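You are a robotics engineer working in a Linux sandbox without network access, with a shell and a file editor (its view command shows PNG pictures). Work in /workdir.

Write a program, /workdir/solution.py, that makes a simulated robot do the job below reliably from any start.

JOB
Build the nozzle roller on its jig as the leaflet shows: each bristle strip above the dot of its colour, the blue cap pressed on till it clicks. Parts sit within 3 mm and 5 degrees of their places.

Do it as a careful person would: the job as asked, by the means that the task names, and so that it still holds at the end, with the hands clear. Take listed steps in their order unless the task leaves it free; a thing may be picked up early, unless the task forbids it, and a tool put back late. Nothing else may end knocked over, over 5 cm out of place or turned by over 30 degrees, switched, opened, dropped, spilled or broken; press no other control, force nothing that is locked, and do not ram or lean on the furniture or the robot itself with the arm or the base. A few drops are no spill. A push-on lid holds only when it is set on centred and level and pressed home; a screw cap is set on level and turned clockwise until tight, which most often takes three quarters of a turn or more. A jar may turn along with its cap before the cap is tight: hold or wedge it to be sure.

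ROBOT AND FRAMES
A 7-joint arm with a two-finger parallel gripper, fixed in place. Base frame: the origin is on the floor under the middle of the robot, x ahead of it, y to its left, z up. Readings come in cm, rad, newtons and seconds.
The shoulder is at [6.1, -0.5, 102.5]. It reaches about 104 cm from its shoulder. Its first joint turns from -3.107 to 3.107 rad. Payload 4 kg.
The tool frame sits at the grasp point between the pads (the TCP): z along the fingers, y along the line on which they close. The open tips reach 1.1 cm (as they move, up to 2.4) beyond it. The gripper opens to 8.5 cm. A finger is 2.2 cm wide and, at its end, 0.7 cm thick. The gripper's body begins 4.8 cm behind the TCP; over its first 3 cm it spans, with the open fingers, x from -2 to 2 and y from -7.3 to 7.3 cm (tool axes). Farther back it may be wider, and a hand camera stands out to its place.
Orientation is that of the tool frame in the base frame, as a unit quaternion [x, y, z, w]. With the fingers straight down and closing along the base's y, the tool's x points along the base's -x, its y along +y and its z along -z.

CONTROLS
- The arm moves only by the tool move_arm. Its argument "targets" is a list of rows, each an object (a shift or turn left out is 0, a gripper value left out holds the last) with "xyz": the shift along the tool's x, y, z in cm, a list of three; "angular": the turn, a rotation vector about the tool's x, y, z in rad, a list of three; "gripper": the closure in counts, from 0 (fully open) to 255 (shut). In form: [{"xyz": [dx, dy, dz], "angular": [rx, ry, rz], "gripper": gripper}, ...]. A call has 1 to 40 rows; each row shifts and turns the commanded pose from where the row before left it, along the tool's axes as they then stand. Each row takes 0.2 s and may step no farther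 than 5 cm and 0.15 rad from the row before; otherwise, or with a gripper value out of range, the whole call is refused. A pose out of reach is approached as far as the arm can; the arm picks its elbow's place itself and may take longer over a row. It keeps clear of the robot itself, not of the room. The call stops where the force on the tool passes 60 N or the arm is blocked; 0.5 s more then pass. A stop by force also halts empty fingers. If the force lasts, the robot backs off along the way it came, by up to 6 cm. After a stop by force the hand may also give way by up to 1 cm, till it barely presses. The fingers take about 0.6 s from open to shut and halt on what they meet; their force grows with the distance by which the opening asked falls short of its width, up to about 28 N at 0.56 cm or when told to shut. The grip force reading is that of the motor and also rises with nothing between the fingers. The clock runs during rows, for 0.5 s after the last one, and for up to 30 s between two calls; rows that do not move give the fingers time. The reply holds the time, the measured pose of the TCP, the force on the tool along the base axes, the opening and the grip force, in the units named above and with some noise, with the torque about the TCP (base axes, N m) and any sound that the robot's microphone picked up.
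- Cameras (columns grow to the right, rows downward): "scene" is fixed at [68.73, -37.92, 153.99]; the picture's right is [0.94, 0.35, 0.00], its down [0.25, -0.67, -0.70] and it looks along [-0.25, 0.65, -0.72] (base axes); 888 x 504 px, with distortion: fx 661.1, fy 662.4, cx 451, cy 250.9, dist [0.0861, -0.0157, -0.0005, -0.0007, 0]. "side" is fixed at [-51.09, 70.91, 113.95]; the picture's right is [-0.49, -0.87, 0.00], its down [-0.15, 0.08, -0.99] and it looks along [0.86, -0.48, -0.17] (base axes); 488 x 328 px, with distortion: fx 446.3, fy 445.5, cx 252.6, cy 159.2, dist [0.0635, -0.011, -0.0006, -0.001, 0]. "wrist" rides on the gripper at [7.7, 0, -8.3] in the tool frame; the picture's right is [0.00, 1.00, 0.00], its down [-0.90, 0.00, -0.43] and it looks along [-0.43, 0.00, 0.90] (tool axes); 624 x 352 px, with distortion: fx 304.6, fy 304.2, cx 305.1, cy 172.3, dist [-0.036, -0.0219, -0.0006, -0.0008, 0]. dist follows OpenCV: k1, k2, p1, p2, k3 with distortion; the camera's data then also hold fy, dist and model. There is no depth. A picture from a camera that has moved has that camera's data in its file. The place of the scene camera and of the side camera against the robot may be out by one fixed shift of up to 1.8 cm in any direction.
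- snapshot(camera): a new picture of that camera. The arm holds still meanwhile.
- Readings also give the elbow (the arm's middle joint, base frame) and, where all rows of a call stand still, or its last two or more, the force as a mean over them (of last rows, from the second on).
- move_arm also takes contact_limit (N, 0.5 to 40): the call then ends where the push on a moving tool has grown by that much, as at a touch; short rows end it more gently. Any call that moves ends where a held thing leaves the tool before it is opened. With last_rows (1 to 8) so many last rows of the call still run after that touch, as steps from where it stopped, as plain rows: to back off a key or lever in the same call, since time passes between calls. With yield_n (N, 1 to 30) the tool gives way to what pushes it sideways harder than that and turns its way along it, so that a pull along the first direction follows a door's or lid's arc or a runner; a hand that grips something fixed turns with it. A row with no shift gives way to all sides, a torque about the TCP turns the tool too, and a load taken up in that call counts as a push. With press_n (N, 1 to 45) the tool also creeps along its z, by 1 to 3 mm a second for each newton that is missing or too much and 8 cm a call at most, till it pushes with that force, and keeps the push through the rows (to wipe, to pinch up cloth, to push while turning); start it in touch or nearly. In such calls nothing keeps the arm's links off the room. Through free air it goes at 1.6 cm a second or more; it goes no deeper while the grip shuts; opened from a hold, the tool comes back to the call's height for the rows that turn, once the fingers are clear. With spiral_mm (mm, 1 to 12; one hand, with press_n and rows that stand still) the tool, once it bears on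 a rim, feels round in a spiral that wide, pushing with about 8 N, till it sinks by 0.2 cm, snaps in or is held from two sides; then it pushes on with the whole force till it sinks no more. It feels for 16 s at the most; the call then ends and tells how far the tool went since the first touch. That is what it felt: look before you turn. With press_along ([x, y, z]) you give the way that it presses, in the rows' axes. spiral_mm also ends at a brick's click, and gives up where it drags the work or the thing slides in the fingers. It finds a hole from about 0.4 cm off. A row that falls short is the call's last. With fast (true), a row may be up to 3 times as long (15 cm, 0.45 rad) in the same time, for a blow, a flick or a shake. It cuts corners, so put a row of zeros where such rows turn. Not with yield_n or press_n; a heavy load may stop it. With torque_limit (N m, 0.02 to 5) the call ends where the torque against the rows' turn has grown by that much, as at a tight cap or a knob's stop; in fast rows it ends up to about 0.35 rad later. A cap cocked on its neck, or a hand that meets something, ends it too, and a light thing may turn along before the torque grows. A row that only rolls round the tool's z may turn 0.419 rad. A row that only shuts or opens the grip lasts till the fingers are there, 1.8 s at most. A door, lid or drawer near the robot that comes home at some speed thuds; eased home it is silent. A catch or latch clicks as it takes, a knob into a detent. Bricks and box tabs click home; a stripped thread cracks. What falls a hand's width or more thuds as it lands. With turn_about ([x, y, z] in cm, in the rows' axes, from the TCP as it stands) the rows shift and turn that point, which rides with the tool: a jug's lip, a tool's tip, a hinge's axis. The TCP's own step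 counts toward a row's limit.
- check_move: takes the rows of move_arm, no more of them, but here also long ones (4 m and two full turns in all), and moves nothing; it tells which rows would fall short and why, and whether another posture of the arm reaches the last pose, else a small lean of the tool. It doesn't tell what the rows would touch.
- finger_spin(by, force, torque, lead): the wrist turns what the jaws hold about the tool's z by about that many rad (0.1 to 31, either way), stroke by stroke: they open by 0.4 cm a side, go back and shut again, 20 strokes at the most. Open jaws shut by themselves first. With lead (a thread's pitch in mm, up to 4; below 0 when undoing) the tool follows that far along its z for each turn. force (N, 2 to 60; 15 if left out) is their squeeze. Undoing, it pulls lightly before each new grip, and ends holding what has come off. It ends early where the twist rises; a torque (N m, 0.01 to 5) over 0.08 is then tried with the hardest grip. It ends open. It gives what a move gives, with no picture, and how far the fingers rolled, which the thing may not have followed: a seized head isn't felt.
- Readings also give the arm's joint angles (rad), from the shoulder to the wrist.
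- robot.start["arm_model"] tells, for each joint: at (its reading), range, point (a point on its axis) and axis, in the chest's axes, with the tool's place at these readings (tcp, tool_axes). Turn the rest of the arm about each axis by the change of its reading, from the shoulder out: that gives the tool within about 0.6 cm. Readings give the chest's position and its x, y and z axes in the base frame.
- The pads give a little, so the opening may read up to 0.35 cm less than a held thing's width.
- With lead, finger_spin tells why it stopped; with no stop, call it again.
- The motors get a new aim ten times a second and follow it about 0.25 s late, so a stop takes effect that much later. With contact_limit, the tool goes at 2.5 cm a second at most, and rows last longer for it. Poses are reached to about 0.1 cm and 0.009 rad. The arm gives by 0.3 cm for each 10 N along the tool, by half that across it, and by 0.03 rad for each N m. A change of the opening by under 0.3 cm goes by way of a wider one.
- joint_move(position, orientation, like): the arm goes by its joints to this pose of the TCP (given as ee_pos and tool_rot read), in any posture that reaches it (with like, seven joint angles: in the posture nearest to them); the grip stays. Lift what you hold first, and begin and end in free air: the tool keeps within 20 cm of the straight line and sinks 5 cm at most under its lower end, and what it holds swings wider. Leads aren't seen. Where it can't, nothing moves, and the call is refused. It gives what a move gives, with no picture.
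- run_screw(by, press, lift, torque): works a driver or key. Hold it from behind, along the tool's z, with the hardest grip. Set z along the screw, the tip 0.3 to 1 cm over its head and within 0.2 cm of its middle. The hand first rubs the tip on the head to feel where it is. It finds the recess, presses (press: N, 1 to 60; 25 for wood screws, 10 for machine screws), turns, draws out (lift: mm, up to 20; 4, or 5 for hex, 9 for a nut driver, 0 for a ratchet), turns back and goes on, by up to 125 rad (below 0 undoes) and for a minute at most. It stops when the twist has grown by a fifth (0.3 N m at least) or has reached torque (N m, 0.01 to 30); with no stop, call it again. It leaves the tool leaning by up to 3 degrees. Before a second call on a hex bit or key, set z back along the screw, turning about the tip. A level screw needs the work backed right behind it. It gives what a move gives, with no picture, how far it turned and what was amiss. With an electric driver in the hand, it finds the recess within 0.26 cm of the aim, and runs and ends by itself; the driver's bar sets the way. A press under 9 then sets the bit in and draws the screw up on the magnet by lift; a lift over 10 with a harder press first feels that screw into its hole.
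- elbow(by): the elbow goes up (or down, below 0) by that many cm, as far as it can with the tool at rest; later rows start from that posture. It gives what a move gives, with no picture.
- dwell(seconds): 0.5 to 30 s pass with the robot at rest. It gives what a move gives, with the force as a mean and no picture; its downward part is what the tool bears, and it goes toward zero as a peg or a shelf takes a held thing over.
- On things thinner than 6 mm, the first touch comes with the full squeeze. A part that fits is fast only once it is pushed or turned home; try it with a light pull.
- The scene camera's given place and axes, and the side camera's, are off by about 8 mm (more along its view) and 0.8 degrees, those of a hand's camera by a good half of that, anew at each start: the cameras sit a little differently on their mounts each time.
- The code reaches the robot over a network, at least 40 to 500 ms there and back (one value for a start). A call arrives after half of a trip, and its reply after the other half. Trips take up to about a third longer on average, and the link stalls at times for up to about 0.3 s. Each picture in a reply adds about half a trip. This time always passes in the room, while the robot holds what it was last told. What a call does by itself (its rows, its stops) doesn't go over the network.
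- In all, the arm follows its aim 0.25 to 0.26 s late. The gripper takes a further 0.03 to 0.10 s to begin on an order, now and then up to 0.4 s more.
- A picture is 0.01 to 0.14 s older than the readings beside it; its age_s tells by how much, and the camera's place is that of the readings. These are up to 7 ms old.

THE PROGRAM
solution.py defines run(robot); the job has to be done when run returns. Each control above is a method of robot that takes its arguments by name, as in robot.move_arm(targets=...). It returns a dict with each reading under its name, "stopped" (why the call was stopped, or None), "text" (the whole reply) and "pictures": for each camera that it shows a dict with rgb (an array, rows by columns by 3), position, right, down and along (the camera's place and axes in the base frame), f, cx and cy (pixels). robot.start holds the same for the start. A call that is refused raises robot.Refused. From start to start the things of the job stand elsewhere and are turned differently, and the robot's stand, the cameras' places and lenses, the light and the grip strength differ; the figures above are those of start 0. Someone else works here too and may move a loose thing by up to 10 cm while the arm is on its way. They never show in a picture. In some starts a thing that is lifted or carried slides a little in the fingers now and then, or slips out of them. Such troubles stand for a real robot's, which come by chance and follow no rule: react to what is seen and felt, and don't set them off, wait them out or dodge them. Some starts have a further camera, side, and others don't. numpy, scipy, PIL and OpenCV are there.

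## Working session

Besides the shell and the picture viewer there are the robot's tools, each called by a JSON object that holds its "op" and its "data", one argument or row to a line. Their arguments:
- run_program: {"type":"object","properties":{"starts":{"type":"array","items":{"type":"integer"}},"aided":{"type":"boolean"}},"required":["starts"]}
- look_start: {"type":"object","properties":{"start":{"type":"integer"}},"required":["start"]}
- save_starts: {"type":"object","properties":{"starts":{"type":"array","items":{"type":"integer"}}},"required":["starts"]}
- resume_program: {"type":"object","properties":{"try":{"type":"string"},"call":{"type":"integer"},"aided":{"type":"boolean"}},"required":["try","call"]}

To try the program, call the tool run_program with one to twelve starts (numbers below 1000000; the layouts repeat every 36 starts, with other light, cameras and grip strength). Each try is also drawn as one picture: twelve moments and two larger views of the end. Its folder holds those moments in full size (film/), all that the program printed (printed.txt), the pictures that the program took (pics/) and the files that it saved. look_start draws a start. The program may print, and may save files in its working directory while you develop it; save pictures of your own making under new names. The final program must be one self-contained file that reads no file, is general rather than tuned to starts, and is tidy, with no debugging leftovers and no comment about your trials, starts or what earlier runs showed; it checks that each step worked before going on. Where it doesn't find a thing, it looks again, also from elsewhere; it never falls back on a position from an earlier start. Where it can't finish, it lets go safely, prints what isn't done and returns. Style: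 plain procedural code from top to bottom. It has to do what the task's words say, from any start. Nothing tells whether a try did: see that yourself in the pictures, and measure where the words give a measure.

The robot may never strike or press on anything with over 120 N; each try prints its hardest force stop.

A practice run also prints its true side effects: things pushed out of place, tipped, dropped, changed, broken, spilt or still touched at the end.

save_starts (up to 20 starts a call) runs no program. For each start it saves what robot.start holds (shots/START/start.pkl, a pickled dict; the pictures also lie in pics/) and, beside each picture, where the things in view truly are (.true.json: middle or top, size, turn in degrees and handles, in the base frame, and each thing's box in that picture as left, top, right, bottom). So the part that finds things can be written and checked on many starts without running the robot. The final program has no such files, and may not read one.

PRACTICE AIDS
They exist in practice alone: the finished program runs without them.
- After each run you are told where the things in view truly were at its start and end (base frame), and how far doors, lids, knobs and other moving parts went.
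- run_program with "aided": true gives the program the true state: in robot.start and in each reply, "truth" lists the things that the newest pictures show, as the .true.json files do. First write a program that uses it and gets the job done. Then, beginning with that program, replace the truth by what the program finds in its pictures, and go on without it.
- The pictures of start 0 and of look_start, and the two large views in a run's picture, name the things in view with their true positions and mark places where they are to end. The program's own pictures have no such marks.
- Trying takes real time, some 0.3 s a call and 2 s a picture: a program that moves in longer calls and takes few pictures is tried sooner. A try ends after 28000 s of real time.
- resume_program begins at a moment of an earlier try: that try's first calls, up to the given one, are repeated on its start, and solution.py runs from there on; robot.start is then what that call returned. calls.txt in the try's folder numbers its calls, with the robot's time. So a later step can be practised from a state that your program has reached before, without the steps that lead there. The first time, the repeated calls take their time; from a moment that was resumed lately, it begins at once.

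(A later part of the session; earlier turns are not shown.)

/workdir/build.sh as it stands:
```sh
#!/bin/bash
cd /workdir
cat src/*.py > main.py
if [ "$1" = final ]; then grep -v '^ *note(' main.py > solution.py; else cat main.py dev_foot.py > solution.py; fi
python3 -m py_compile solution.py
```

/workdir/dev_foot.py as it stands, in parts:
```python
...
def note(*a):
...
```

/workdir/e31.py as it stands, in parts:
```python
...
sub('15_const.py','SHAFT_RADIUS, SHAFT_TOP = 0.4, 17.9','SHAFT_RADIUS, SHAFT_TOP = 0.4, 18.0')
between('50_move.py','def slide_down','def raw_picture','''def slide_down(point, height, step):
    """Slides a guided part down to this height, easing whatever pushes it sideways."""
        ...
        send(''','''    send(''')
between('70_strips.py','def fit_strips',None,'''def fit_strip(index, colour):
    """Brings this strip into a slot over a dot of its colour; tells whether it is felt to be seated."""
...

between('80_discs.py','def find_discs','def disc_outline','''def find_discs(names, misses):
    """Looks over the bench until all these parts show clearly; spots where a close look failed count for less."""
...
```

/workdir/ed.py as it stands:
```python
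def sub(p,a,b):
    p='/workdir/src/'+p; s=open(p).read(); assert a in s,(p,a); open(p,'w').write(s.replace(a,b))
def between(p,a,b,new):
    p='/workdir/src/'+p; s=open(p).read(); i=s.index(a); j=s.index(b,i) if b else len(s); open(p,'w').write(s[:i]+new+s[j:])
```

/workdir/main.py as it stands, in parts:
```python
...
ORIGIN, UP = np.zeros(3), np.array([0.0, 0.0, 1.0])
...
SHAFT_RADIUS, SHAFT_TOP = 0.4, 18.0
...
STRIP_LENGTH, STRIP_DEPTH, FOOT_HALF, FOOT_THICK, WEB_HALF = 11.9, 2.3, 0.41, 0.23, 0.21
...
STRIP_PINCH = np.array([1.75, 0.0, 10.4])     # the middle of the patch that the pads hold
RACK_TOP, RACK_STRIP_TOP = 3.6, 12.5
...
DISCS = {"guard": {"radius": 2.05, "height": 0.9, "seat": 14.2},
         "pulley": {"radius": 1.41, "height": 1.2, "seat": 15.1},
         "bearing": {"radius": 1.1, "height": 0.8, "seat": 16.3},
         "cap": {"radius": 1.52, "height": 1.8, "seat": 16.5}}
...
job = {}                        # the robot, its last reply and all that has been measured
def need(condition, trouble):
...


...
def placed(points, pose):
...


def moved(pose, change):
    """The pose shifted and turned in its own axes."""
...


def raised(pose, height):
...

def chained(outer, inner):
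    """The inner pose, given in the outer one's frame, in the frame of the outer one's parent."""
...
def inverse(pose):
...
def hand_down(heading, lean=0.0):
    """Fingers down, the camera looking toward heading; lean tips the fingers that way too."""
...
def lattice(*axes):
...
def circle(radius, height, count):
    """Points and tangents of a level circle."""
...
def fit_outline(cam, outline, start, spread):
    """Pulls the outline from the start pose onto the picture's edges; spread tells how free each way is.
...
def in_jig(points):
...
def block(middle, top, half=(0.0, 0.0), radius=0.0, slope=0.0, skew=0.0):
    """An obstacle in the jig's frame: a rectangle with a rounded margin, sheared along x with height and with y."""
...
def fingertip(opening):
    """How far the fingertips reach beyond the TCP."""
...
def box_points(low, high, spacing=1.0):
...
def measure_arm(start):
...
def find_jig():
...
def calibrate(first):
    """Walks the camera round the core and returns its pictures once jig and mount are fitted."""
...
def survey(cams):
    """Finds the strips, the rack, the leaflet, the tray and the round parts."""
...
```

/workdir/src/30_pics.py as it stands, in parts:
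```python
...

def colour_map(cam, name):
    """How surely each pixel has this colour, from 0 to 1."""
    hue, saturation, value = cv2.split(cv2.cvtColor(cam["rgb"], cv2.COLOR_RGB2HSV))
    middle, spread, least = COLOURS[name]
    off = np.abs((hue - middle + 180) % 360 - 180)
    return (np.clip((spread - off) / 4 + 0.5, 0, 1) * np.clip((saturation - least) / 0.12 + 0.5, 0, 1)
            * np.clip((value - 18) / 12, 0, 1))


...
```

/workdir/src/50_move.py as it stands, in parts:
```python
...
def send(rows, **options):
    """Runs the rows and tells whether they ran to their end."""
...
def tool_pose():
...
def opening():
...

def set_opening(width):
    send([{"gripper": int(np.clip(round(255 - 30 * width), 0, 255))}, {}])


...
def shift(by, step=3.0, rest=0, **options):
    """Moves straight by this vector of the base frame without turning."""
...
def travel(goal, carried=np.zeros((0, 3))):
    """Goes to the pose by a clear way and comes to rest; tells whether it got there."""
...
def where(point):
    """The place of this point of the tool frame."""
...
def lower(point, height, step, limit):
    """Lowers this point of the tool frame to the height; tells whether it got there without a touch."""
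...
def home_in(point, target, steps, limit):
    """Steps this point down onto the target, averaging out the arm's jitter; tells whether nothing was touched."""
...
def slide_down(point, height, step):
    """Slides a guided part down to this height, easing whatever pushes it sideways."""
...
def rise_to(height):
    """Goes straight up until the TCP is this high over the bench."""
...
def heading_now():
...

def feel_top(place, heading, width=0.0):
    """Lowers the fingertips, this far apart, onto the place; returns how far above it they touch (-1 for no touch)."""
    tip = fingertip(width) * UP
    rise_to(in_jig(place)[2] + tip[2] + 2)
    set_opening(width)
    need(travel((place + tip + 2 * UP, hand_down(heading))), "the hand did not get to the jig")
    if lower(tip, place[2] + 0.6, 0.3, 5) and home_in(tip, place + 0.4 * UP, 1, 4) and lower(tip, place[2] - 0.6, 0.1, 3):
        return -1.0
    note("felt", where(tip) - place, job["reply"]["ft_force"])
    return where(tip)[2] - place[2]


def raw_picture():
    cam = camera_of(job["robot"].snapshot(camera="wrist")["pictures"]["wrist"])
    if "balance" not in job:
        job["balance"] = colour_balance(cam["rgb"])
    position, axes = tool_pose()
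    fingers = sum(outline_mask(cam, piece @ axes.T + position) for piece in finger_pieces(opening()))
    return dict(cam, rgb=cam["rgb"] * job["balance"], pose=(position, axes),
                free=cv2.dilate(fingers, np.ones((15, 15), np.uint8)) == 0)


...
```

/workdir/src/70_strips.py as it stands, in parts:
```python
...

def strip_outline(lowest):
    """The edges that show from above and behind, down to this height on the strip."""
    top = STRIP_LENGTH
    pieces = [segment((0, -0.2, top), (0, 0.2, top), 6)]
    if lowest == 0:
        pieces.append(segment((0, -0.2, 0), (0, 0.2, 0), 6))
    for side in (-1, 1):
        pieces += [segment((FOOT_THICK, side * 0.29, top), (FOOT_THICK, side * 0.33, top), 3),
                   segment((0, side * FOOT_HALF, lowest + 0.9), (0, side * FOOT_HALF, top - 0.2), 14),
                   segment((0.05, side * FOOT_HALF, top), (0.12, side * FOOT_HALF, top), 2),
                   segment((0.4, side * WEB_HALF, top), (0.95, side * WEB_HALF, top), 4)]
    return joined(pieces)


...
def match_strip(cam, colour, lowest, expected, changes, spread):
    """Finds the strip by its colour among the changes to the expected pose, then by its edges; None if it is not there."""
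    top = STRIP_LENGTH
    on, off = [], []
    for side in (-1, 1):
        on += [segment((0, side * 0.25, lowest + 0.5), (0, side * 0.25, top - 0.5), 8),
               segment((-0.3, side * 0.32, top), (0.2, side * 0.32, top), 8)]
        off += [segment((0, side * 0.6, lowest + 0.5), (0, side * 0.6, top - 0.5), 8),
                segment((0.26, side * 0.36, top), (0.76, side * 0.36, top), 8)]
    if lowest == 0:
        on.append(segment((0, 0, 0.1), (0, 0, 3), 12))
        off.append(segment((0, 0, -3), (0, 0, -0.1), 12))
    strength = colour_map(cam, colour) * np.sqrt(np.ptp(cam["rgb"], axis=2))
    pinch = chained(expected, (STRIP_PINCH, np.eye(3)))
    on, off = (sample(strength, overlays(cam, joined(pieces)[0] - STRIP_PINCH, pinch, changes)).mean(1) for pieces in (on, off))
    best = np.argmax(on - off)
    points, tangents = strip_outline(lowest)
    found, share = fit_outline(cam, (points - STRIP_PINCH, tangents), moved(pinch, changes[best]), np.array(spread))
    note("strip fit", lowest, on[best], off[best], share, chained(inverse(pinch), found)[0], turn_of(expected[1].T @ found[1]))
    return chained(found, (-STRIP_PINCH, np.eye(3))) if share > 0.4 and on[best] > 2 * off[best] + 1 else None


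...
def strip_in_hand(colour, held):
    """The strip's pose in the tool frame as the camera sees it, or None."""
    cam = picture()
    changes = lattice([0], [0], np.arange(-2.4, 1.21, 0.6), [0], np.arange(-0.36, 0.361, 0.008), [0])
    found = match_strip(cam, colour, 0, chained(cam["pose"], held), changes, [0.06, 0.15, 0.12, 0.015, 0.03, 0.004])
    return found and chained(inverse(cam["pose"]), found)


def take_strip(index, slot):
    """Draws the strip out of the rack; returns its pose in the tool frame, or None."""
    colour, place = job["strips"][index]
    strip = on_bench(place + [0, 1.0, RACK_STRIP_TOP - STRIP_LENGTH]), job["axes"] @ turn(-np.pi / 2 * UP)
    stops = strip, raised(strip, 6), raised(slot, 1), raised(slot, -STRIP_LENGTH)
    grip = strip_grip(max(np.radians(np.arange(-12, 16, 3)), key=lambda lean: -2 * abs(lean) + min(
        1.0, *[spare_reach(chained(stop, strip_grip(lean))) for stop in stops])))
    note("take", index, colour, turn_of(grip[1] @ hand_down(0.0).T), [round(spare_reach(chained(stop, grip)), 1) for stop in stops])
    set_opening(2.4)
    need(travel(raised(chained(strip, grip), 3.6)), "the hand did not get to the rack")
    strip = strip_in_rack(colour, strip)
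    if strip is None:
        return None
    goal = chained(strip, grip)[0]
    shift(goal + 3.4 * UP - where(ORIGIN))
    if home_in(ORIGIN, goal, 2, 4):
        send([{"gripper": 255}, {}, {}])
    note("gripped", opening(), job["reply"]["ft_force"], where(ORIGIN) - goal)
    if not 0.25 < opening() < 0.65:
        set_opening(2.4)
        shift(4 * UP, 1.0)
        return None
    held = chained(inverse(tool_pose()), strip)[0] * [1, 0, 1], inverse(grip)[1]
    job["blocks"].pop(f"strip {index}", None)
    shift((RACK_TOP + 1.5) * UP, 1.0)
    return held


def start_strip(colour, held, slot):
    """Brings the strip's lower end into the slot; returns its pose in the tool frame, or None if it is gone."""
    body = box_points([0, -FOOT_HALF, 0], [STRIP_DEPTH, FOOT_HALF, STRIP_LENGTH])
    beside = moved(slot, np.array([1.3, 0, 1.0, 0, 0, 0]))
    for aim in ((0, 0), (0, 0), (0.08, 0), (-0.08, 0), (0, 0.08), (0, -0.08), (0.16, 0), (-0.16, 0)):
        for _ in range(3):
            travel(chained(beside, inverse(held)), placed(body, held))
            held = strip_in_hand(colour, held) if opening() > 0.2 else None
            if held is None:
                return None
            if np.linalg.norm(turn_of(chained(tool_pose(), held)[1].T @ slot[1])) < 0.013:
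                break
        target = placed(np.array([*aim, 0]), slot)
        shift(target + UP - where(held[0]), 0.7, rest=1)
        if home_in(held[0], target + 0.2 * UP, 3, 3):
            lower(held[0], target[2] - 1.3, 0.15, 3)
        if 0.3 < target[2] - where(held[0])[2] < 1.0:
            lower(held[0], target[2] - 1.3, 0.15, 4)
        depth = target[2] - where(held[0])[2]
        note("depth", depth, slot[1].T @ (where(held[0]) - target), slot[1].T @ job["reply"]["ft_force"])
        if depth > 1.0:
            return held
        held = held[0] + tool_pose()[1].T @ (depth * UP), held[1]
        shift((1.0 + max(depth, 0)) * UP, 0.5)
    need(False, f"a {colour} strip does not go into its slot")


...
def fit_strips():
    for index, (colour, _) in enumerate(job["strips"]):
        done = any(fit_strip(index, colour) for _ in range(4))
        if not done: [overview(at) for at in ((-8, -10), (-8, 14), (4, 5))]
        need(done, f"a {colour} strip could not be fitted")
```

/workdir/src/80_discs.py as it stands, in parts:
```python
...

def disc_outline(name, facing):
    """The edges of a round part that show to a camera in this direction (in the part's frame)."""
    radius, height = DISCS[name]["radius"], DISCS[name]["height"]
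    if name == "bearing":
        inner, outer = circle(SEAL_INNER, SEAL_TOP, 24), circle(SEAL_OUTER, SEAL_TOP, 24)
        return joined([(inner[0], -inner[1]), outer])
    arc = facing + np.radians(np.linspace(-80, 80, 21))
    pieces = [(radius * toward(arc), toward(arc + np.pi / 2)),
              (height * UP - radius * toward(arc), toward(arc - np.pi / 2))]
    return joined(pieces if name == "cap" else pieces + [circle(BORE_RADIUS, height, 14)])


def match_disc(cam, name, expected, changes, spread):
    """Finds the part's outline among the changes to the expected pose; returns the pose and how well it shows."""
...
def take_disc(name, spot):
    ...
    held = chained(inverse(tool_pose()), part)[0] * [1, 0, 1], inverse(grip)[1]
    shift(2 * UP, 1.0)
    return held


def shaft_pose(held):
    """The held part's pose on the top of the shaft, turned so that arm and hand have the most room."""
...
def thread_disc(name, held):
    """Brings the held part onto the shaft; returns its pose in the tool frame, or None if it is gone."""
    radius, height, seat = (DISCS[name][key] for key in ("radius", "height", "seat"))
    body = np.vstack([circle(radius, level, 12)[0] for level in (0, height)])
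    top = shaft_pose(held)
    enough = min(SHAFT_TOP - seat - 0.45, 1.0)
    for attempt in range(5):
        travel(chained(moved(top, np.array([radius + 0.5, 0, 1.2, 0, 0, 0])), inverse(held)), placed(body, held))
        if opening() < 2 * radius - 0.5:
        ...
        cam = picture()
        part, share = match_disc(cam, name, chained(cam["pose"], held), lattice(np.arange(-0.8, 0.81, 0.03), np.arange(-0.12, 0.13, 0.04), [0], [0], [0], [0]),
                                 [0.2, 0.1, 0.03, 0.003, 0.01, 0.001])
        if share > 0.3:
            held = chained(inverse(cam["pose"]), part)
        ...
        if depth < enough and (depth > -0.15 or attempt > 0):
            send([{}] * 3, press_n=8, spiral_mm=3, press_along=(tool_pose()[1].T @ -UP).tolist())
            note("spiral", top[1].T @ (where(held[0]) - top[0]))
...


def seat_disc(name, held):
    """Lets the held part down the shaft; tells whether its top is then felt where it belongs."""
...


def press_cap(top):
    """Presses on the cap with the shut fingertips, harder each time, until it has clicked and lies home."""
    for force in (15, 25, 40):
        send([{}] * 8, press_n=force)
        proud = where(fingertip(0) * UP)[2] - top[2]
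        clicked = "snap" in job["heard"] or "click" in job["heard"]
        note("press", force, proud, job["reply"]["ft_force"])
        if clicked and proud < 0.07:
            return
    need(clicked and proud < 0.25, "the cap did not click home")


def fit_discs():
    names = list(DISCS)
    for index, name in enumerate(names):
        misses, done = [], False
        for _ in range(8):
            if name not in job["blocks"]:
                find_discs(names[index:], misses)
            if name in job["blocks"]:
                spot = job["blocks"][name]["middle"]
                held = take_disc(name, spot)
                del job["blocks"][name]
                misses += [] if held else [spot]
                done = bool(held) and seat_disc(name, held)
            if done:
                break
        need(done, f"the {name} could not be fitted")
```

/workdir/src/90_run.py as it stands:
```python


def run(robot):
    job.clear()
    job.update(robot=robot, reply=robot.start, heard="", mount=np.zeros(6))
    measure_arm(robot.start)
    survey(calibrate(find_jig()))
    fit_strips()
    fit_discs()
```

```bash
cd /workdir && python3 - <<'E'
from ed import *
sub('30_pics.py','def colour_map(cam, name):\n    """How surely each pixel has this colour, from 0 to 1."""','def colour_map(cam, name, slack=0.0):\n    """How surely each pixel has this colour, from 0 to 1; slack admits paler shades."""')
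sub('30_pics.py','(saturation - least) / 0.12','(saturation + slack - least) / 0.12')
sub('70_strips.py','colour_map(cam, colour) * np.sqrt(np.ptp(cam["rgb"], axis=2))','colour_map(cam, colour, 0.12) * np.tanh(np.ptp(cam["rgb"], axis=2) / 40)')
sub('70_strips.py','2 * off[best] + 1 ','2 * off[best] + 0.15 ')
sub('70_strips.py','lattice([0], [0], np.arange(-2.4, 1.21, 0.6)','lattice(np.arange(-0.2, 0.21, 0.05), [0], np.arange(-2.4, 1.21, 0.6)')
E
./build.sh; rm -f v/a.png; python3 u28.py 018 015
```

```text
015_start1 (-0.00) y-0.03/2 (0.01) y0.00/-0 y-0.01/-0 (-0.00) g0.05/-7 (-0.00) g-0.03/1
015_start11 (-0.01) y-0.04/-1 (-0.02) y-0.02/2 (-0.00) g0.02/3 (-0.01) g-0.01/3
015_start15 (0.02) y0.04/1 (0.00) y-0.03/2 (0.00) g-0.00/-5 g-0.00/-5 (0.00) g0.03/2
015_start24 (0.00) y-0.07/-25 (-0.03) y0.02/0 y-0.00/3 (-0.02) g0.00/1 (-0.00) g0.01/-3
015_start28 (-0.00) y0.01/3 (-0.03) y-0.03/6 (-0.00) g-0.66/17 (-0.00) g0.02/2
015_start7 (0.10)
018_start15 (0.00) y0.01/-1 (0.12) y-0.01/7 (0.00) g0.02/0 (0.00) g-0.01/1 g-0.01/0 g-0.09/-15 g-0.09/-14
018_start28 (-0.01) y-0.04/0 (-0.01) y-0.03/6 (0.00) g-0.02/-4 (-0.09) g0.05/-1
018_start35 (-0.02) y0.02/3 (-0.00) y0.05/0 (0.00) g0.02/-0 (-0.01) g0.09/-3 g0.02/-2
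018_start43 (0.00) y-0.01/-4 (-0.00) y-0.01/-5 (-0.00) g0.01/-6 (-0.01) g0.04/-8 g-0.01/-7
018_start7 (-0.00) y-0.02/-3 (-0.00) y-0.04/-10 (0.10) g0.06/-10 (0.00) g0.07/0
018_start79 (-0.00) y0.00/-9 (-0.00) y0.04/-6 (-0.01) g0.06/-13 (-0.00) g-0.03/-1
min on 0.6645592451095581 max off/on 0.09611829048452823 min share 0.5862068965517241 z -0.0036657155678270215 0.09843792396479768
```

View /workdir/v/a.png

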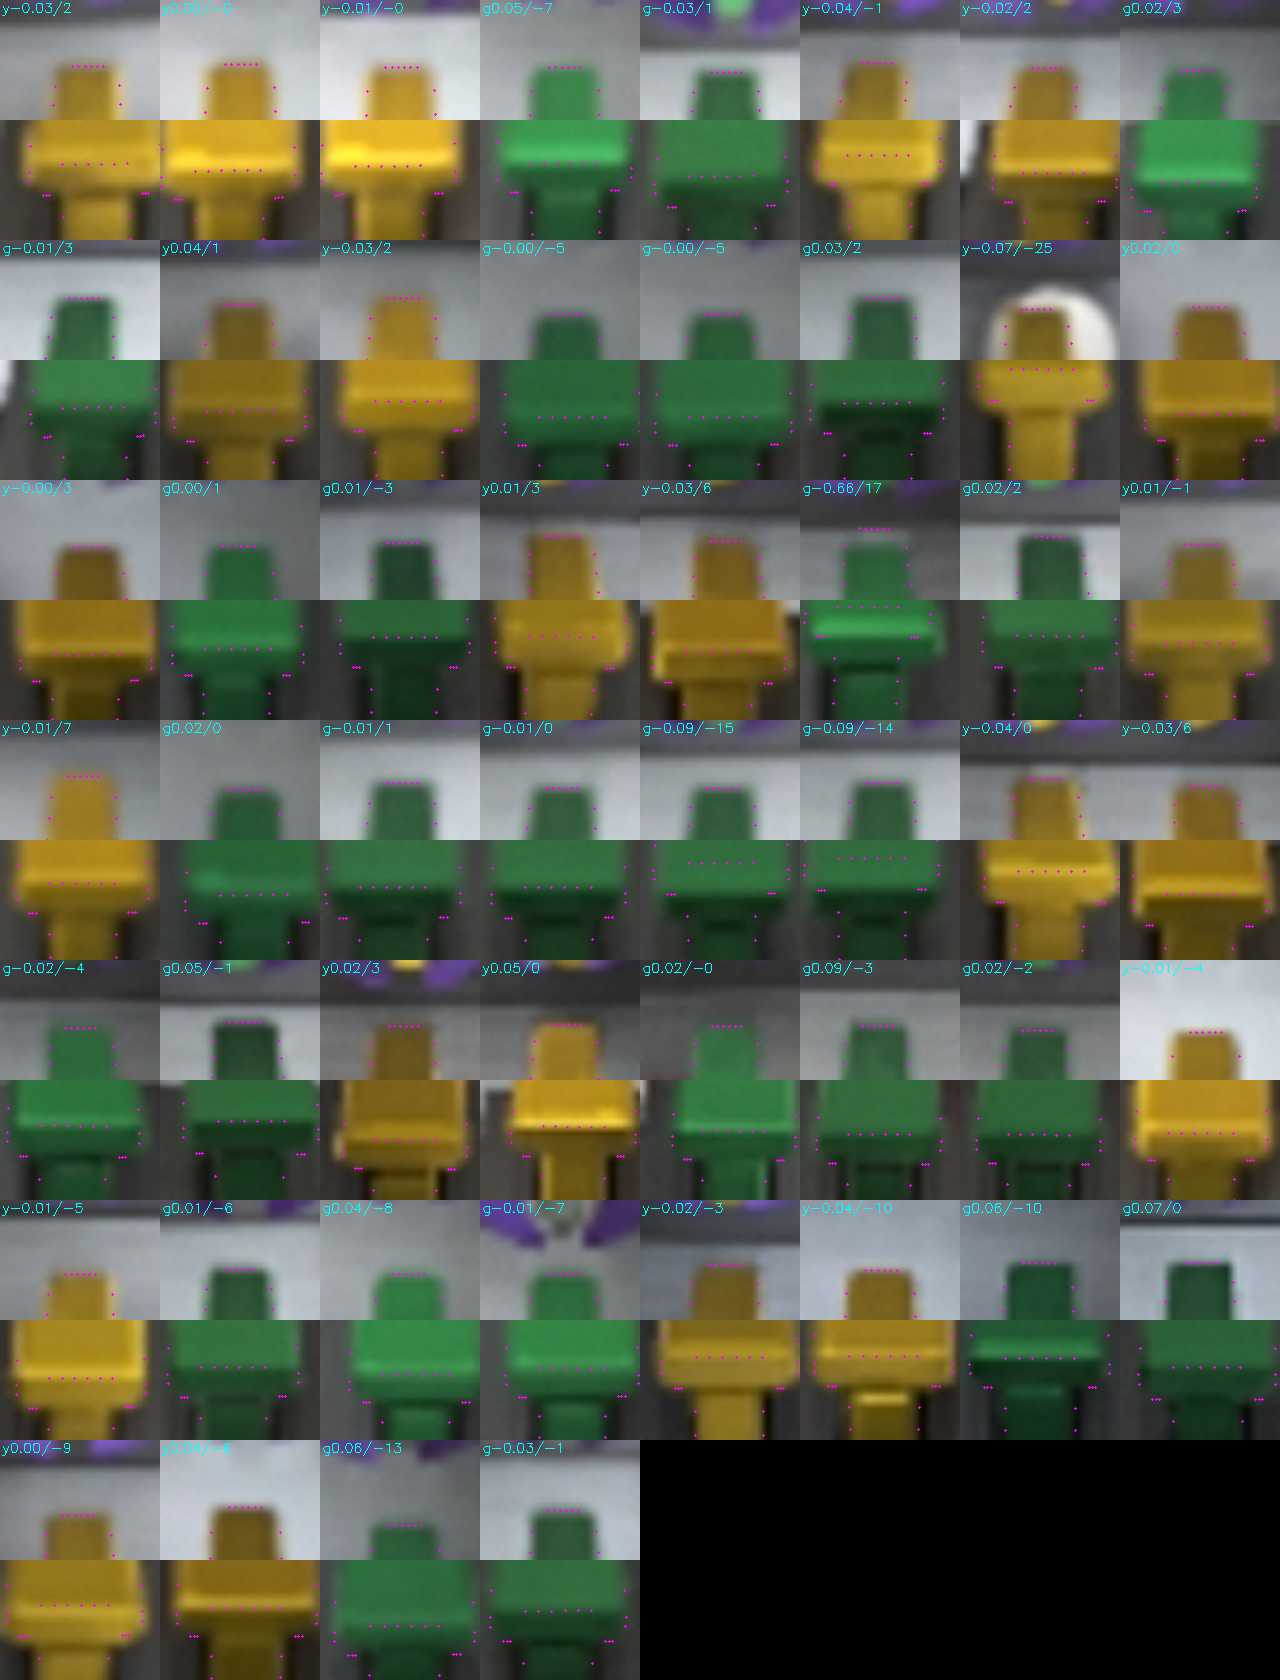

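```bash
cd /workdir && python3 - <<'E'
from ed import *
sub('70_strips.py','''    changes = lattice(np.arange(-0.2, 0.21, 0.05), [0], np.arange(-2.4, 1.21, 0.6), [0], np.arange(-0.36, 0.361, 0.008), [0])
''','''    changes = lattice(np.arange(-0.18, 0.19, 0.06), np.arange(-0.12, 0.13, 0.06), np.arange(-2.4, 1.21, 0.6),
                      [0], np.arange(-0.36, 0.361, 0.008), [0])
''')
E
./build.sh; rm -f v/a.png; time python3 u28.py 018 015 019
```

```text
015_start1 (-0.00) y0.03/-4 (0.01) y0.00/-0 y-0.02/0 (-0.00) g0.06/-8 (-0.00) g0.01/-0
015_start11 (-0.01) y-0.05/-1 (-0.02) y-0.02/2 (-0.00) g0.00/3 (-0.01) g-0.00/3
015_start15 (0.02) y0.03/2 (0.00) y-0.03/2 (0.00) g-0.02/-5 g-0.02/-4 (0.00) g0.03/2
015_start24 (0.00) y0.00/-22 (-0.03) y0.01/1 y0.02/2 (-0.02) g0.04/-1 (-0.00) g0.03/-3
015_start28 (-0.00) y0.01/3 (-0.03) y-0.04/6 (-0.00) g-0.05/14 (-0.00) g-0.01/3
015_start7 (0.10)
018_start15 (0.00) y0.00/-1 (0.12) y0.00/6 (0.00) g0.01/1 (0.00) g0.00/1 g-0.01/0 g-0.09/-15 g-0.00/-0
018_start28 (-0.01) y-0.03/0 (-0.01) y0.01/5 (0.00) g0.03/-6 (-0.09) g-0.00/0
018_start35 (-0.02) y-0.00/4 (-0.00) y0.05/0 (0.00) g0.02/-0 (-0.01) g0.04/-1 g0.02/-2
018_start43 (0.00) y-0.03/-3 (-0.00) y-0.03/-4 (-0.00) g-0.00/-5 (-0.01) g0.03/-7 g-0.01/-6
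018_start7 (-0.00) y-0.02/-3 (-0.00) y-0.04/-10 (0.10) g-0.08/-21 (0.00) g0.07/0
018_start79 (-0.00) y0.00/-3 (-0.00) y-0.01/-4 (-0.01) g0.05/-13 (-0.00) g-0.02/-1
019_start2 
019_start4 
min on 0.675380289554596 max off/on 0.06332429205819216 min share 0.6551724137931034 z 0.00037681622670504566 0.03179313291412362
real	0m31.924s
user	0m30.072s
sys	0m2.469s
```

```bash
cd /workdir && python3 - <<'E'
from ed import *
sub('70_strips.py','''    found, share = fit_outline(cam, (points - STRIP_PINCH''','''    tinted = dict(cam, rgb=cam["rgb"] - 0.7 * cam["rgb"].mean(2, keepdims=True))
    found, share = fit_outline(tinted, (points - STRIP_PINCH''')
E
./build.sh; rm -f v/a.png; time python3 u28.py 018 015
```

```text
015_start1 (0.00) y0.01/-4 (0.02) y-0.01/-1 y0.03/-5 (0.00) g0.02/-6 (-0.02) g0.01/3
015_start11 (0.04) y-0.04/-2 (-0.02) y-0.01/2 (0.04) g-0.02/2 (0.03) g0.00/2
015_start15 (-0.07) y0.04/-1 (-0.08) y-0.03/1 (-0.00) g-0.04/-6 g-0.02/-6 (-0.00) g0.04/2
015_start24 (-0.02) y-0.00/-22 (0.01) y0.00/0 y-0.03/3 (0.01) g-0.02/1 (-0.01) g-0.14/-16
015_start28 (-0.01) y-0.07/6 (-0.02) y-0.03/5 (0.01) g-0.02/-4 (-0.01) g-0.03/1
015_start7 (0.10)
018_start15 (-0.02) y-0.02/-3 (0.07) y-0.01/7 (0.00) g-0.04/-2 (0.01) g0.01/1 g0.02/-0 g-0.15/-13 g0.05/-2
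018_start28 (0.02) y-0.03/-2 (-0.01) y0.02/4 (0.05) g0.02/-5 (0.00) g-0.48/15
018_start35 (-0.04) y0.01/2 (-0.00) y0.05/-0 (-0.02) g0.01/-0 (0.01) g0.06/-2 g0.04/-3
018_start43 (0.07) y0.01/-5 (-0.00) y-0.03/-5 (0.00) g0.01/-5 (-0.02) g0.00/-8 g-0.03/-7
018_start7 (-0.00) y-0.01/-4 (-0.00) y-0.03/-10 (0.10) g-0.11/-20 (-0.00) g0.00/3
018_start79 (-0.00) y0.00/-4 (0.01) y0.05/-6 (0.01) g0.02/-18 (0.05) g-0.02/-1
min on 0.6755923628807068 max off/on 0.0601003197971157 min share 0.6379310344827587 z -0.004628149056941311 0.07701929559394913
real	0m31.633s
user	0m30.226s
sys	0m2.022s
```

View /workdir/v/a.png

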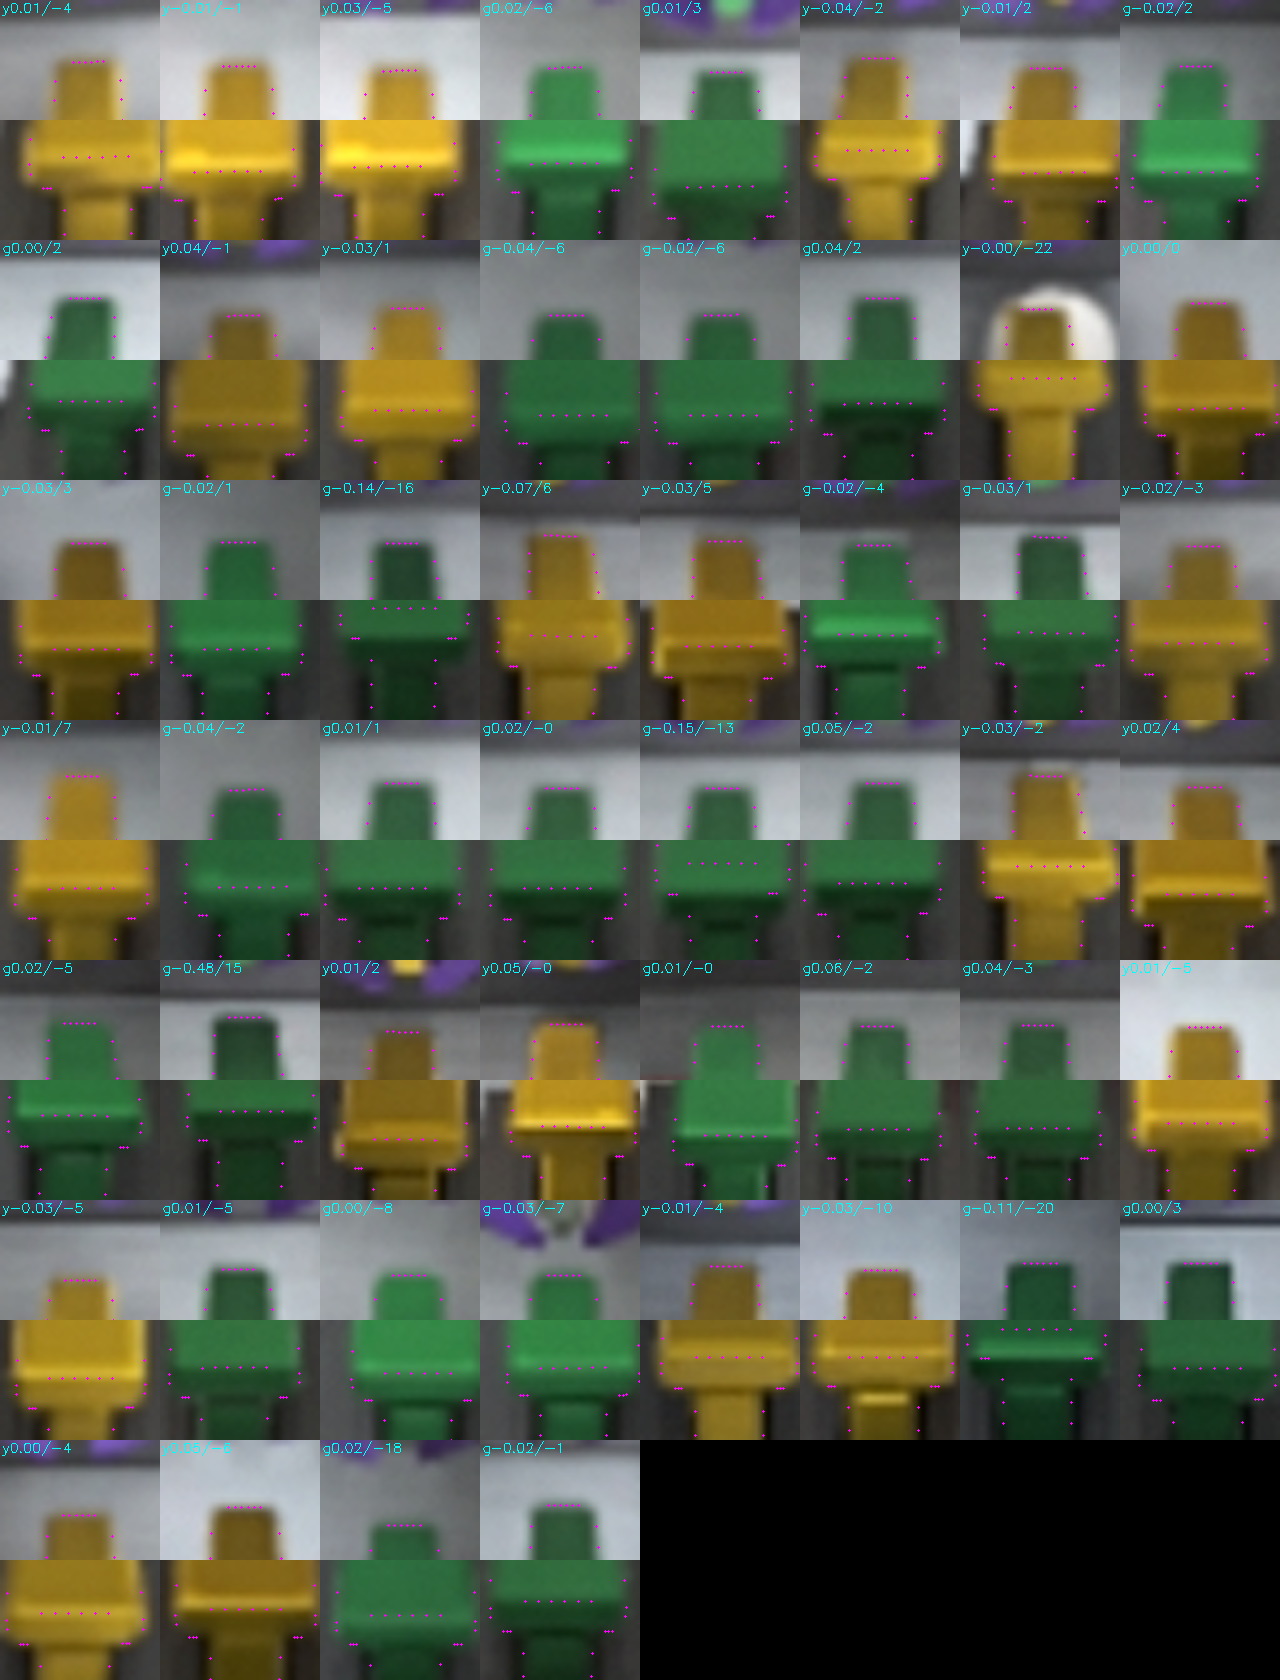

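```bash
cd /workdir && python3 - <<'E'
from ed import *
sub('70_strips.py','- 0.7 * cam["rgb"].mean','- 0.45 * cam["rgb"].mean')
sub('70_strips.py','np.argmax(on - off)','np.argmax(on - off - 0.04 * np.abs(changes[:, 2]))')
E
./build.sh; rm -f v/a.png; time python3 u28.py 018 015
```

```text
015_start1 (0.00) y0.02/-4 (0.01) y-0.00/-1 y0.03/-3 (0.00) g0.03/-6 (-0.00) g-0.03/3
015_start11 (0.05) y-0.03/-2 (-0.01) y-0.03/2 (0.02) g0.02/2 (0.03) g0.00/3
015_start15 (0.04) y0.01/2 (-0.03) y-0.02/1 (0.00) g-0.03/-5 g-0.02/-5 (-0.00) g0.05/2
015_start24 (-0.01) y-0.00/-22 (-0.03) y0.00/1 y0.00/2 (-0.00) g-0.00/1 (0.00) g0.04/-4
015_start28 (-0.01) y-0.06/6 (-0.02) y-0.04/6 (0.00) g-0.05/14 (-0.08) g-0.01/2
015_start7 (0.10)
018_start15 (-0.01) y0.02/-2 (0.09) y-0.03/8 (0.00) g0.01/1 (0.00) g0.00/2 g-0.00/0 g-0.13/-13 g-0.01/0
018_start28 (-0.00) y-0.04/-0 (-0.01) y0.01/5 (0.00) g0.03/-6 (-0.10) g0.00/-0
018_start35 (-0.03) y0.01/3 (-0.01) y0.06/-0 (-0.01) g0.01/-0 (-0.01) g0.03/-1 g0.02/-2
018_start43 (-0.00) y-0.03/-3 (0.00) y-0.04/-4 (0.00) g0.00/-5 (-0.01) g0.01/-8 g-0.03/-7
018_start7 (-0.00) y-0.02/-4 (-0.00) y-0.03/-10 (0.10) g-0.10/-21 (0.00) g0.06/0
018_start79 (-0.00) y0.02/-4 (0.00) y-0.01/-4 (-0.01) g-0.01/-15 (-0.00) g-0.03/-1
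min on 0.6750462055206299 max off/on 0.0456925328366324 min share 0.6206896551724138 z -0.0010539840850896098 0.03427235695798904
real	0m32.124s
user	0m30.694s
sys	0m2.019s
```

```bash
cd /workdir && python3 - <<'E'
from ed import *
sub('70_strips.py','- 0.45 * cam["rgb"].mean','- 0.65 * cam["rgb"].mean')
sub('70_strips.py','''    beside = moved(slot, np.array([1.3, 0, 1.0, 0, 0, 0]))
    for aim in ((0, 0), (0, 0), (0.08, 0), (-0.08, 0), (0, 0.08), (0, -0.08), (0.16, 0), (-0.16, 0)):
''','''    aims = (0, 0), (0, 0), (0.08, 0), (-0.08, 0), (0, 0.08), (0, -0.08), (0.16, 0), (-0.16, 0)
    for attempt, aim in enumerate(aims):
        beside = moved(slot, np.array([1.3 + 0.5 * (attempt % 3), 0, 1.0, 0, 0, 0]))
''')
sub('70_strips.py','''    job["blocks"].pop(f"strip {index}", None)
''','''    job["blocks"].pop(f"strip {index}", None)
    job["taken"] = tool_pose(), placed(strip_body(), held)
''')
sub('70_strips.py','''    body = box_points([0, -FOOT_HALF, 0], [STRIP_DEPTH, FOOT_HALF, STRIP_LENGTH])
''','')
sub('70_strips.py','placed(body, held))','placed(strip_body(), held))')
sub('70_strips.py','def strip_outline(','''def strip_body():
    return box_points([0, -FOOT_HALF, 0], [STRIP_DEPTH, FOOT_HALF, STRIP_LENGTH])


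def strip_outline(''')
sub('70_strips.py','''        need(done, f"a {colour} strip could not be fitted")
''','''        need(done, f"a {colour} strip could not be fitted")
        job["to do"].remove(f"{colour} strip")
''')
sub('50_move.py','''def set_opening(width):
''','''def set_opening(width):
    job["taken"] = None
''')
between('50_move.py','def feel_top(','def raw_picture','''def hover(place, heading, width):
    """Brings the fingertips, this far apart, close over the place; tells whether they got there without a touch."""
    tip = fingertip(width) * UP
    rise_to(in_jig(place)[2] + tip[2] + 2)
    set_opening(width)
    need(travel((place + tip + 2 * UP, hand_down(heading))), "the hand did not get to the jig")
    return lower(tip, place[2] + 0.6, 0.3, 5) and home_in(tip, place + 0.4 * UP, 1, 4)


def feel_top(place, heading, width=0.0):
    """Lowers the fingertips onto the place; returns how far above it they touch (-1 for no touch)."""
    tip = fingertip(width) * UP
    if hover(place, heading, width) and lower(tip, place[2] - 0.6, 0.1, 3):
        return -1.0
    note("felt", where(tip) - place, job["reply"]["ft_force"])
    return where(tip)[2] - place[2]


''')
sub('80_discs.py','def disc_outline(','''def disc_body(name):
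    return np.vstack([circle(DISCS[name]["radius"], level, 12)[0] for level in (0, DISCS[name]["height"])])


def disc_outline(''')
sub('80_discs.py','''    shift(2 * UP, 1.0)
    return held''','''    job["taken"] = tool_pose(), placed(disc_body(name), held)
    shift(2 * UP, 1.0)
    return held''')
sub('80_discs.py','''    radius, height, seat = (DISCS[name][key] for key in ("radius", "height", "seat"))
    body = np.vstack([circle(radius, level, 12)[0] for level in (0, height)])
    top = shaft_pose(held)
    enough = min(SHAFT_TOP - seat - 0.45, 1.0)
''','''    radius = DISCS[name]["radius"]
    top = shaft_pose(held)
    beside = moved(top, np.array([radius + 0.5, 0, 1.2, 0, 0, 0]))
    slides = lattice(np.arange(-0.8, 0.81, 0.03), np.arange(-0.12, 0.13, 0.04), [0], [0], [0], [0])
    enough = 0.8 if name == "cap" else 1.0
''')
sub('80_discs.py','''travel(chained(moved(top, np.array([radius + 0.5, 0, 1.2, 0, 0, 0])), inverse(held)), placed(body, held))''','''travel(chained(beside, inverse(held)), placed(disc_body(name), held))''')
between('80_discs.py','        part, share = match_disc(cam, name, chained(cam["pose"], held)','        if share > 0.3','''        part, share = match_disc(cam, name, chained(cam["pose"], held), slides, [0.2, 0.1, 0.03, 0.003, 0.01, 0.001])
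''')
sub('80_discs.py','press_n=8, spiral_mm=3','press_n=4 if name == "cap" else 8, spiral_mm=3')
between('80_discs.py','def seat_disc(','def fit_discs','''def press_cap(top):
    """Presses on the cap with the shut fingertips, harder each time, until it clicks; returns how proud it stands."""
    tip = fingertip(0) * UP
    need(hover(top, heading_now(), 0.0), "the cap is stuck above its seat")
    for force in (20, 30, 40):
        send([{}] * 8, press_n=force)
        proud = where(tip)[2] - top[2]
        clicked = "snap" in job["heard"] or "click" in job["heard"]
        note("press", force, proud, job["reply"]["ft_force"])
        if proud < -0.2 or (clicked and proud < 0.07):
            return proud
    need(clicked, "the cap did not click home")
    return proud


def seat_disc(name, held):
    """Lets the held part down the shaft; tells whether its top is then felt where it belongs."""
    radius, height, seat = (DISCS[name][key] for key in ("radius", "height", "seat"))
    job["heard"] = ""
    held = thread_disc(name, held)
    if held and name != "cap":
        slide_down(held[0], job["origin"][2] + seat, 0.15)
    set_opening(2 * radius + 1.6)
    rise_to(SHAFT_TOP + 4.5)
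    top = job["origin"] + (seat + height) * UP
    proud = press_cap(top) if name == "cap" else feel_top(top, heading_now(), 2 * SHAFT_RADIUS + 0.5)
    rise_to(SHAFT_TOP + 4.5)
    need(proud < 0.25, f"the {name} is stuck above its seat")
    if proud < -0.2:
        note("! disc lost", name)
        return False
    job["blocks"][f"fitted {name}"] = block((0, 0), seat + height, radius=radius)
    return True


''')
sub('80_discs.py','''        need(done, f"the {name} could not be fitted")
''','''        need(done, f"the {name} could not be fitted")
        job["to do"].remove(name)
''')
open('src/90_run.py','w').write('''

# ---------------------------------------------------------------- the job

def put_back():
    """Sets a part that is still in the fingers down where it was taken."""
    if job["taken"] and opening() > 0.2:
        pose, carried = job["taken"]
        if travel(raised(pose, RACK_TOP + 1.5), carried):
            lower(ORIGIN, pose[0][2], 0.3, 5)
        set_opening(opening() + 1.4)


def clear_away():
    rise_to(SHAFT_TOP + 13)


def run(robot):
    job.clear()
    job.update(robot=robot, reply=robot.start, heard="", taken=None, mount=np.zeros(6))
    job["to do"] = ["yellow strip"] * 2 + ["green strip"] * 2 + list(DISCS)
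    try:
        measure_arm(robot.start)
        survey(calibrate(find_jig()))
        fit_strips()
        fit_discs()
    except (RuntimeError, robot.Refused) as trouble:
        note("! stopped", trouble)
        print(f"Stopped: {trouble}.")
    for step in (put_back, clear_away):
        try:
            step()
        except (RuntimeError, robot.Refused) as trouble:
            print(f"While letting go: {trouble}.")
    print("Not done: " + ", ".join(job["to do"]) if job["to do"] else "The roller is built.")
''')
E
./build.sh; cat sm.py; cat lay.py | head -30
```

```text
import sys,re,numpy as np
d=sys.argv[1]; L=open(d+'/notes.txt').read().replace('np.float64','').replace('np.float32','').splitlines()
num=lambda s:[float(x) for x in re.findall(r'-?\d+\.?\d*(?:e-?\d+)?',s)]
out=[]; felt=[]; z=[]
for l in L:
    m=re.match(r'\[(\d+) (\d+)s\] (.*)',l)
    if not m: continue
    n,t,b=m.groups(); b=re.sub(r' +',' ',b); v=num(b); flag=False
    if b.startswith('jig'): z.append(round(v[10],2))
    elif b.startswith('felt'): felt.append(round(v[2],2))
    elif b.startswith('strip fit'): flag=v[3]<0.55 or max(map(abs,v[4:7]))>0.22 or max(map(abs,v[7:10]))>0.014
    elif b.startswith('disc fit'): flag=min(v[:2])<0.48 or max(map(abs,v[2:5]))>0.2
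    elif b.startswith('depth'): flag=v[0]<0.9
    elif b.startswith('slid'): flag=abs(v[0])>0.3
    elif b.startswith('gripped'): flag=max(map(abs,v[4:7]))>0.2 or not any(abs(v[0]-w)<0.13 for w in (0.41,4.05,2.85,2.11,3.01))
    elif b.startswith('plan'): flag='None' in b
    elif b.startswith('discs'): flag=v[0]>3
    elif b.startswith('press'): flag=v[0]>15; felt.append(round(v[1],2))
    elif b.startswith('HEARD'): flag='snap' not in b
    elif b.startswith(('STOP','CRASH','spiral','!')): flag=True
    if flag: out.append(f'  {n} {b[:150]}')
print(d.split('/')[-1],t+'s','z',z,'felt',felt); print('\n'.join(out[:14]),end='\n' if out else '')
if 'CRASH' in ''.join(L): print('  ',[l for l in L if l.strip()][-1][:150])
import json,glob,pickle,numpy as np
for s in range(36):
    th={}
    for f in glob.glob(f'shots/{s}/pics/*.true.json'):
        for t in json.load(open(f))['things']:
            th[(t['name'],tuple(t['centre']))]=t
    d=pickle.load(open(f'shots/{s}/start.pkl','rb'))
    st=sorted([t for t in th.values() if 'strip' in t['name']],key=lambda t:np.hypot(*t['centre'][:2]))
    print(s,'side' in d['pictures'],''.join(t['name'][0] for t in st),st[0]['centre'],st[-1]['centre'][:2],[round(t['yaw']) for t in st],' '.join(t['name'].split()[0][:3]+str(t['centre'][:2]) for t in sorted(th.values(),key=lambda t:t['name']) if 'strip' not in t['name']))
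print(set((t['name'],tuple(t['size'])) for t in th.values()))
```

```bash
cd /workdir && sed -i "s/flag=v\[0\]>15/flag=v[0]>20/" sm.py
```

```text
(no output)
```

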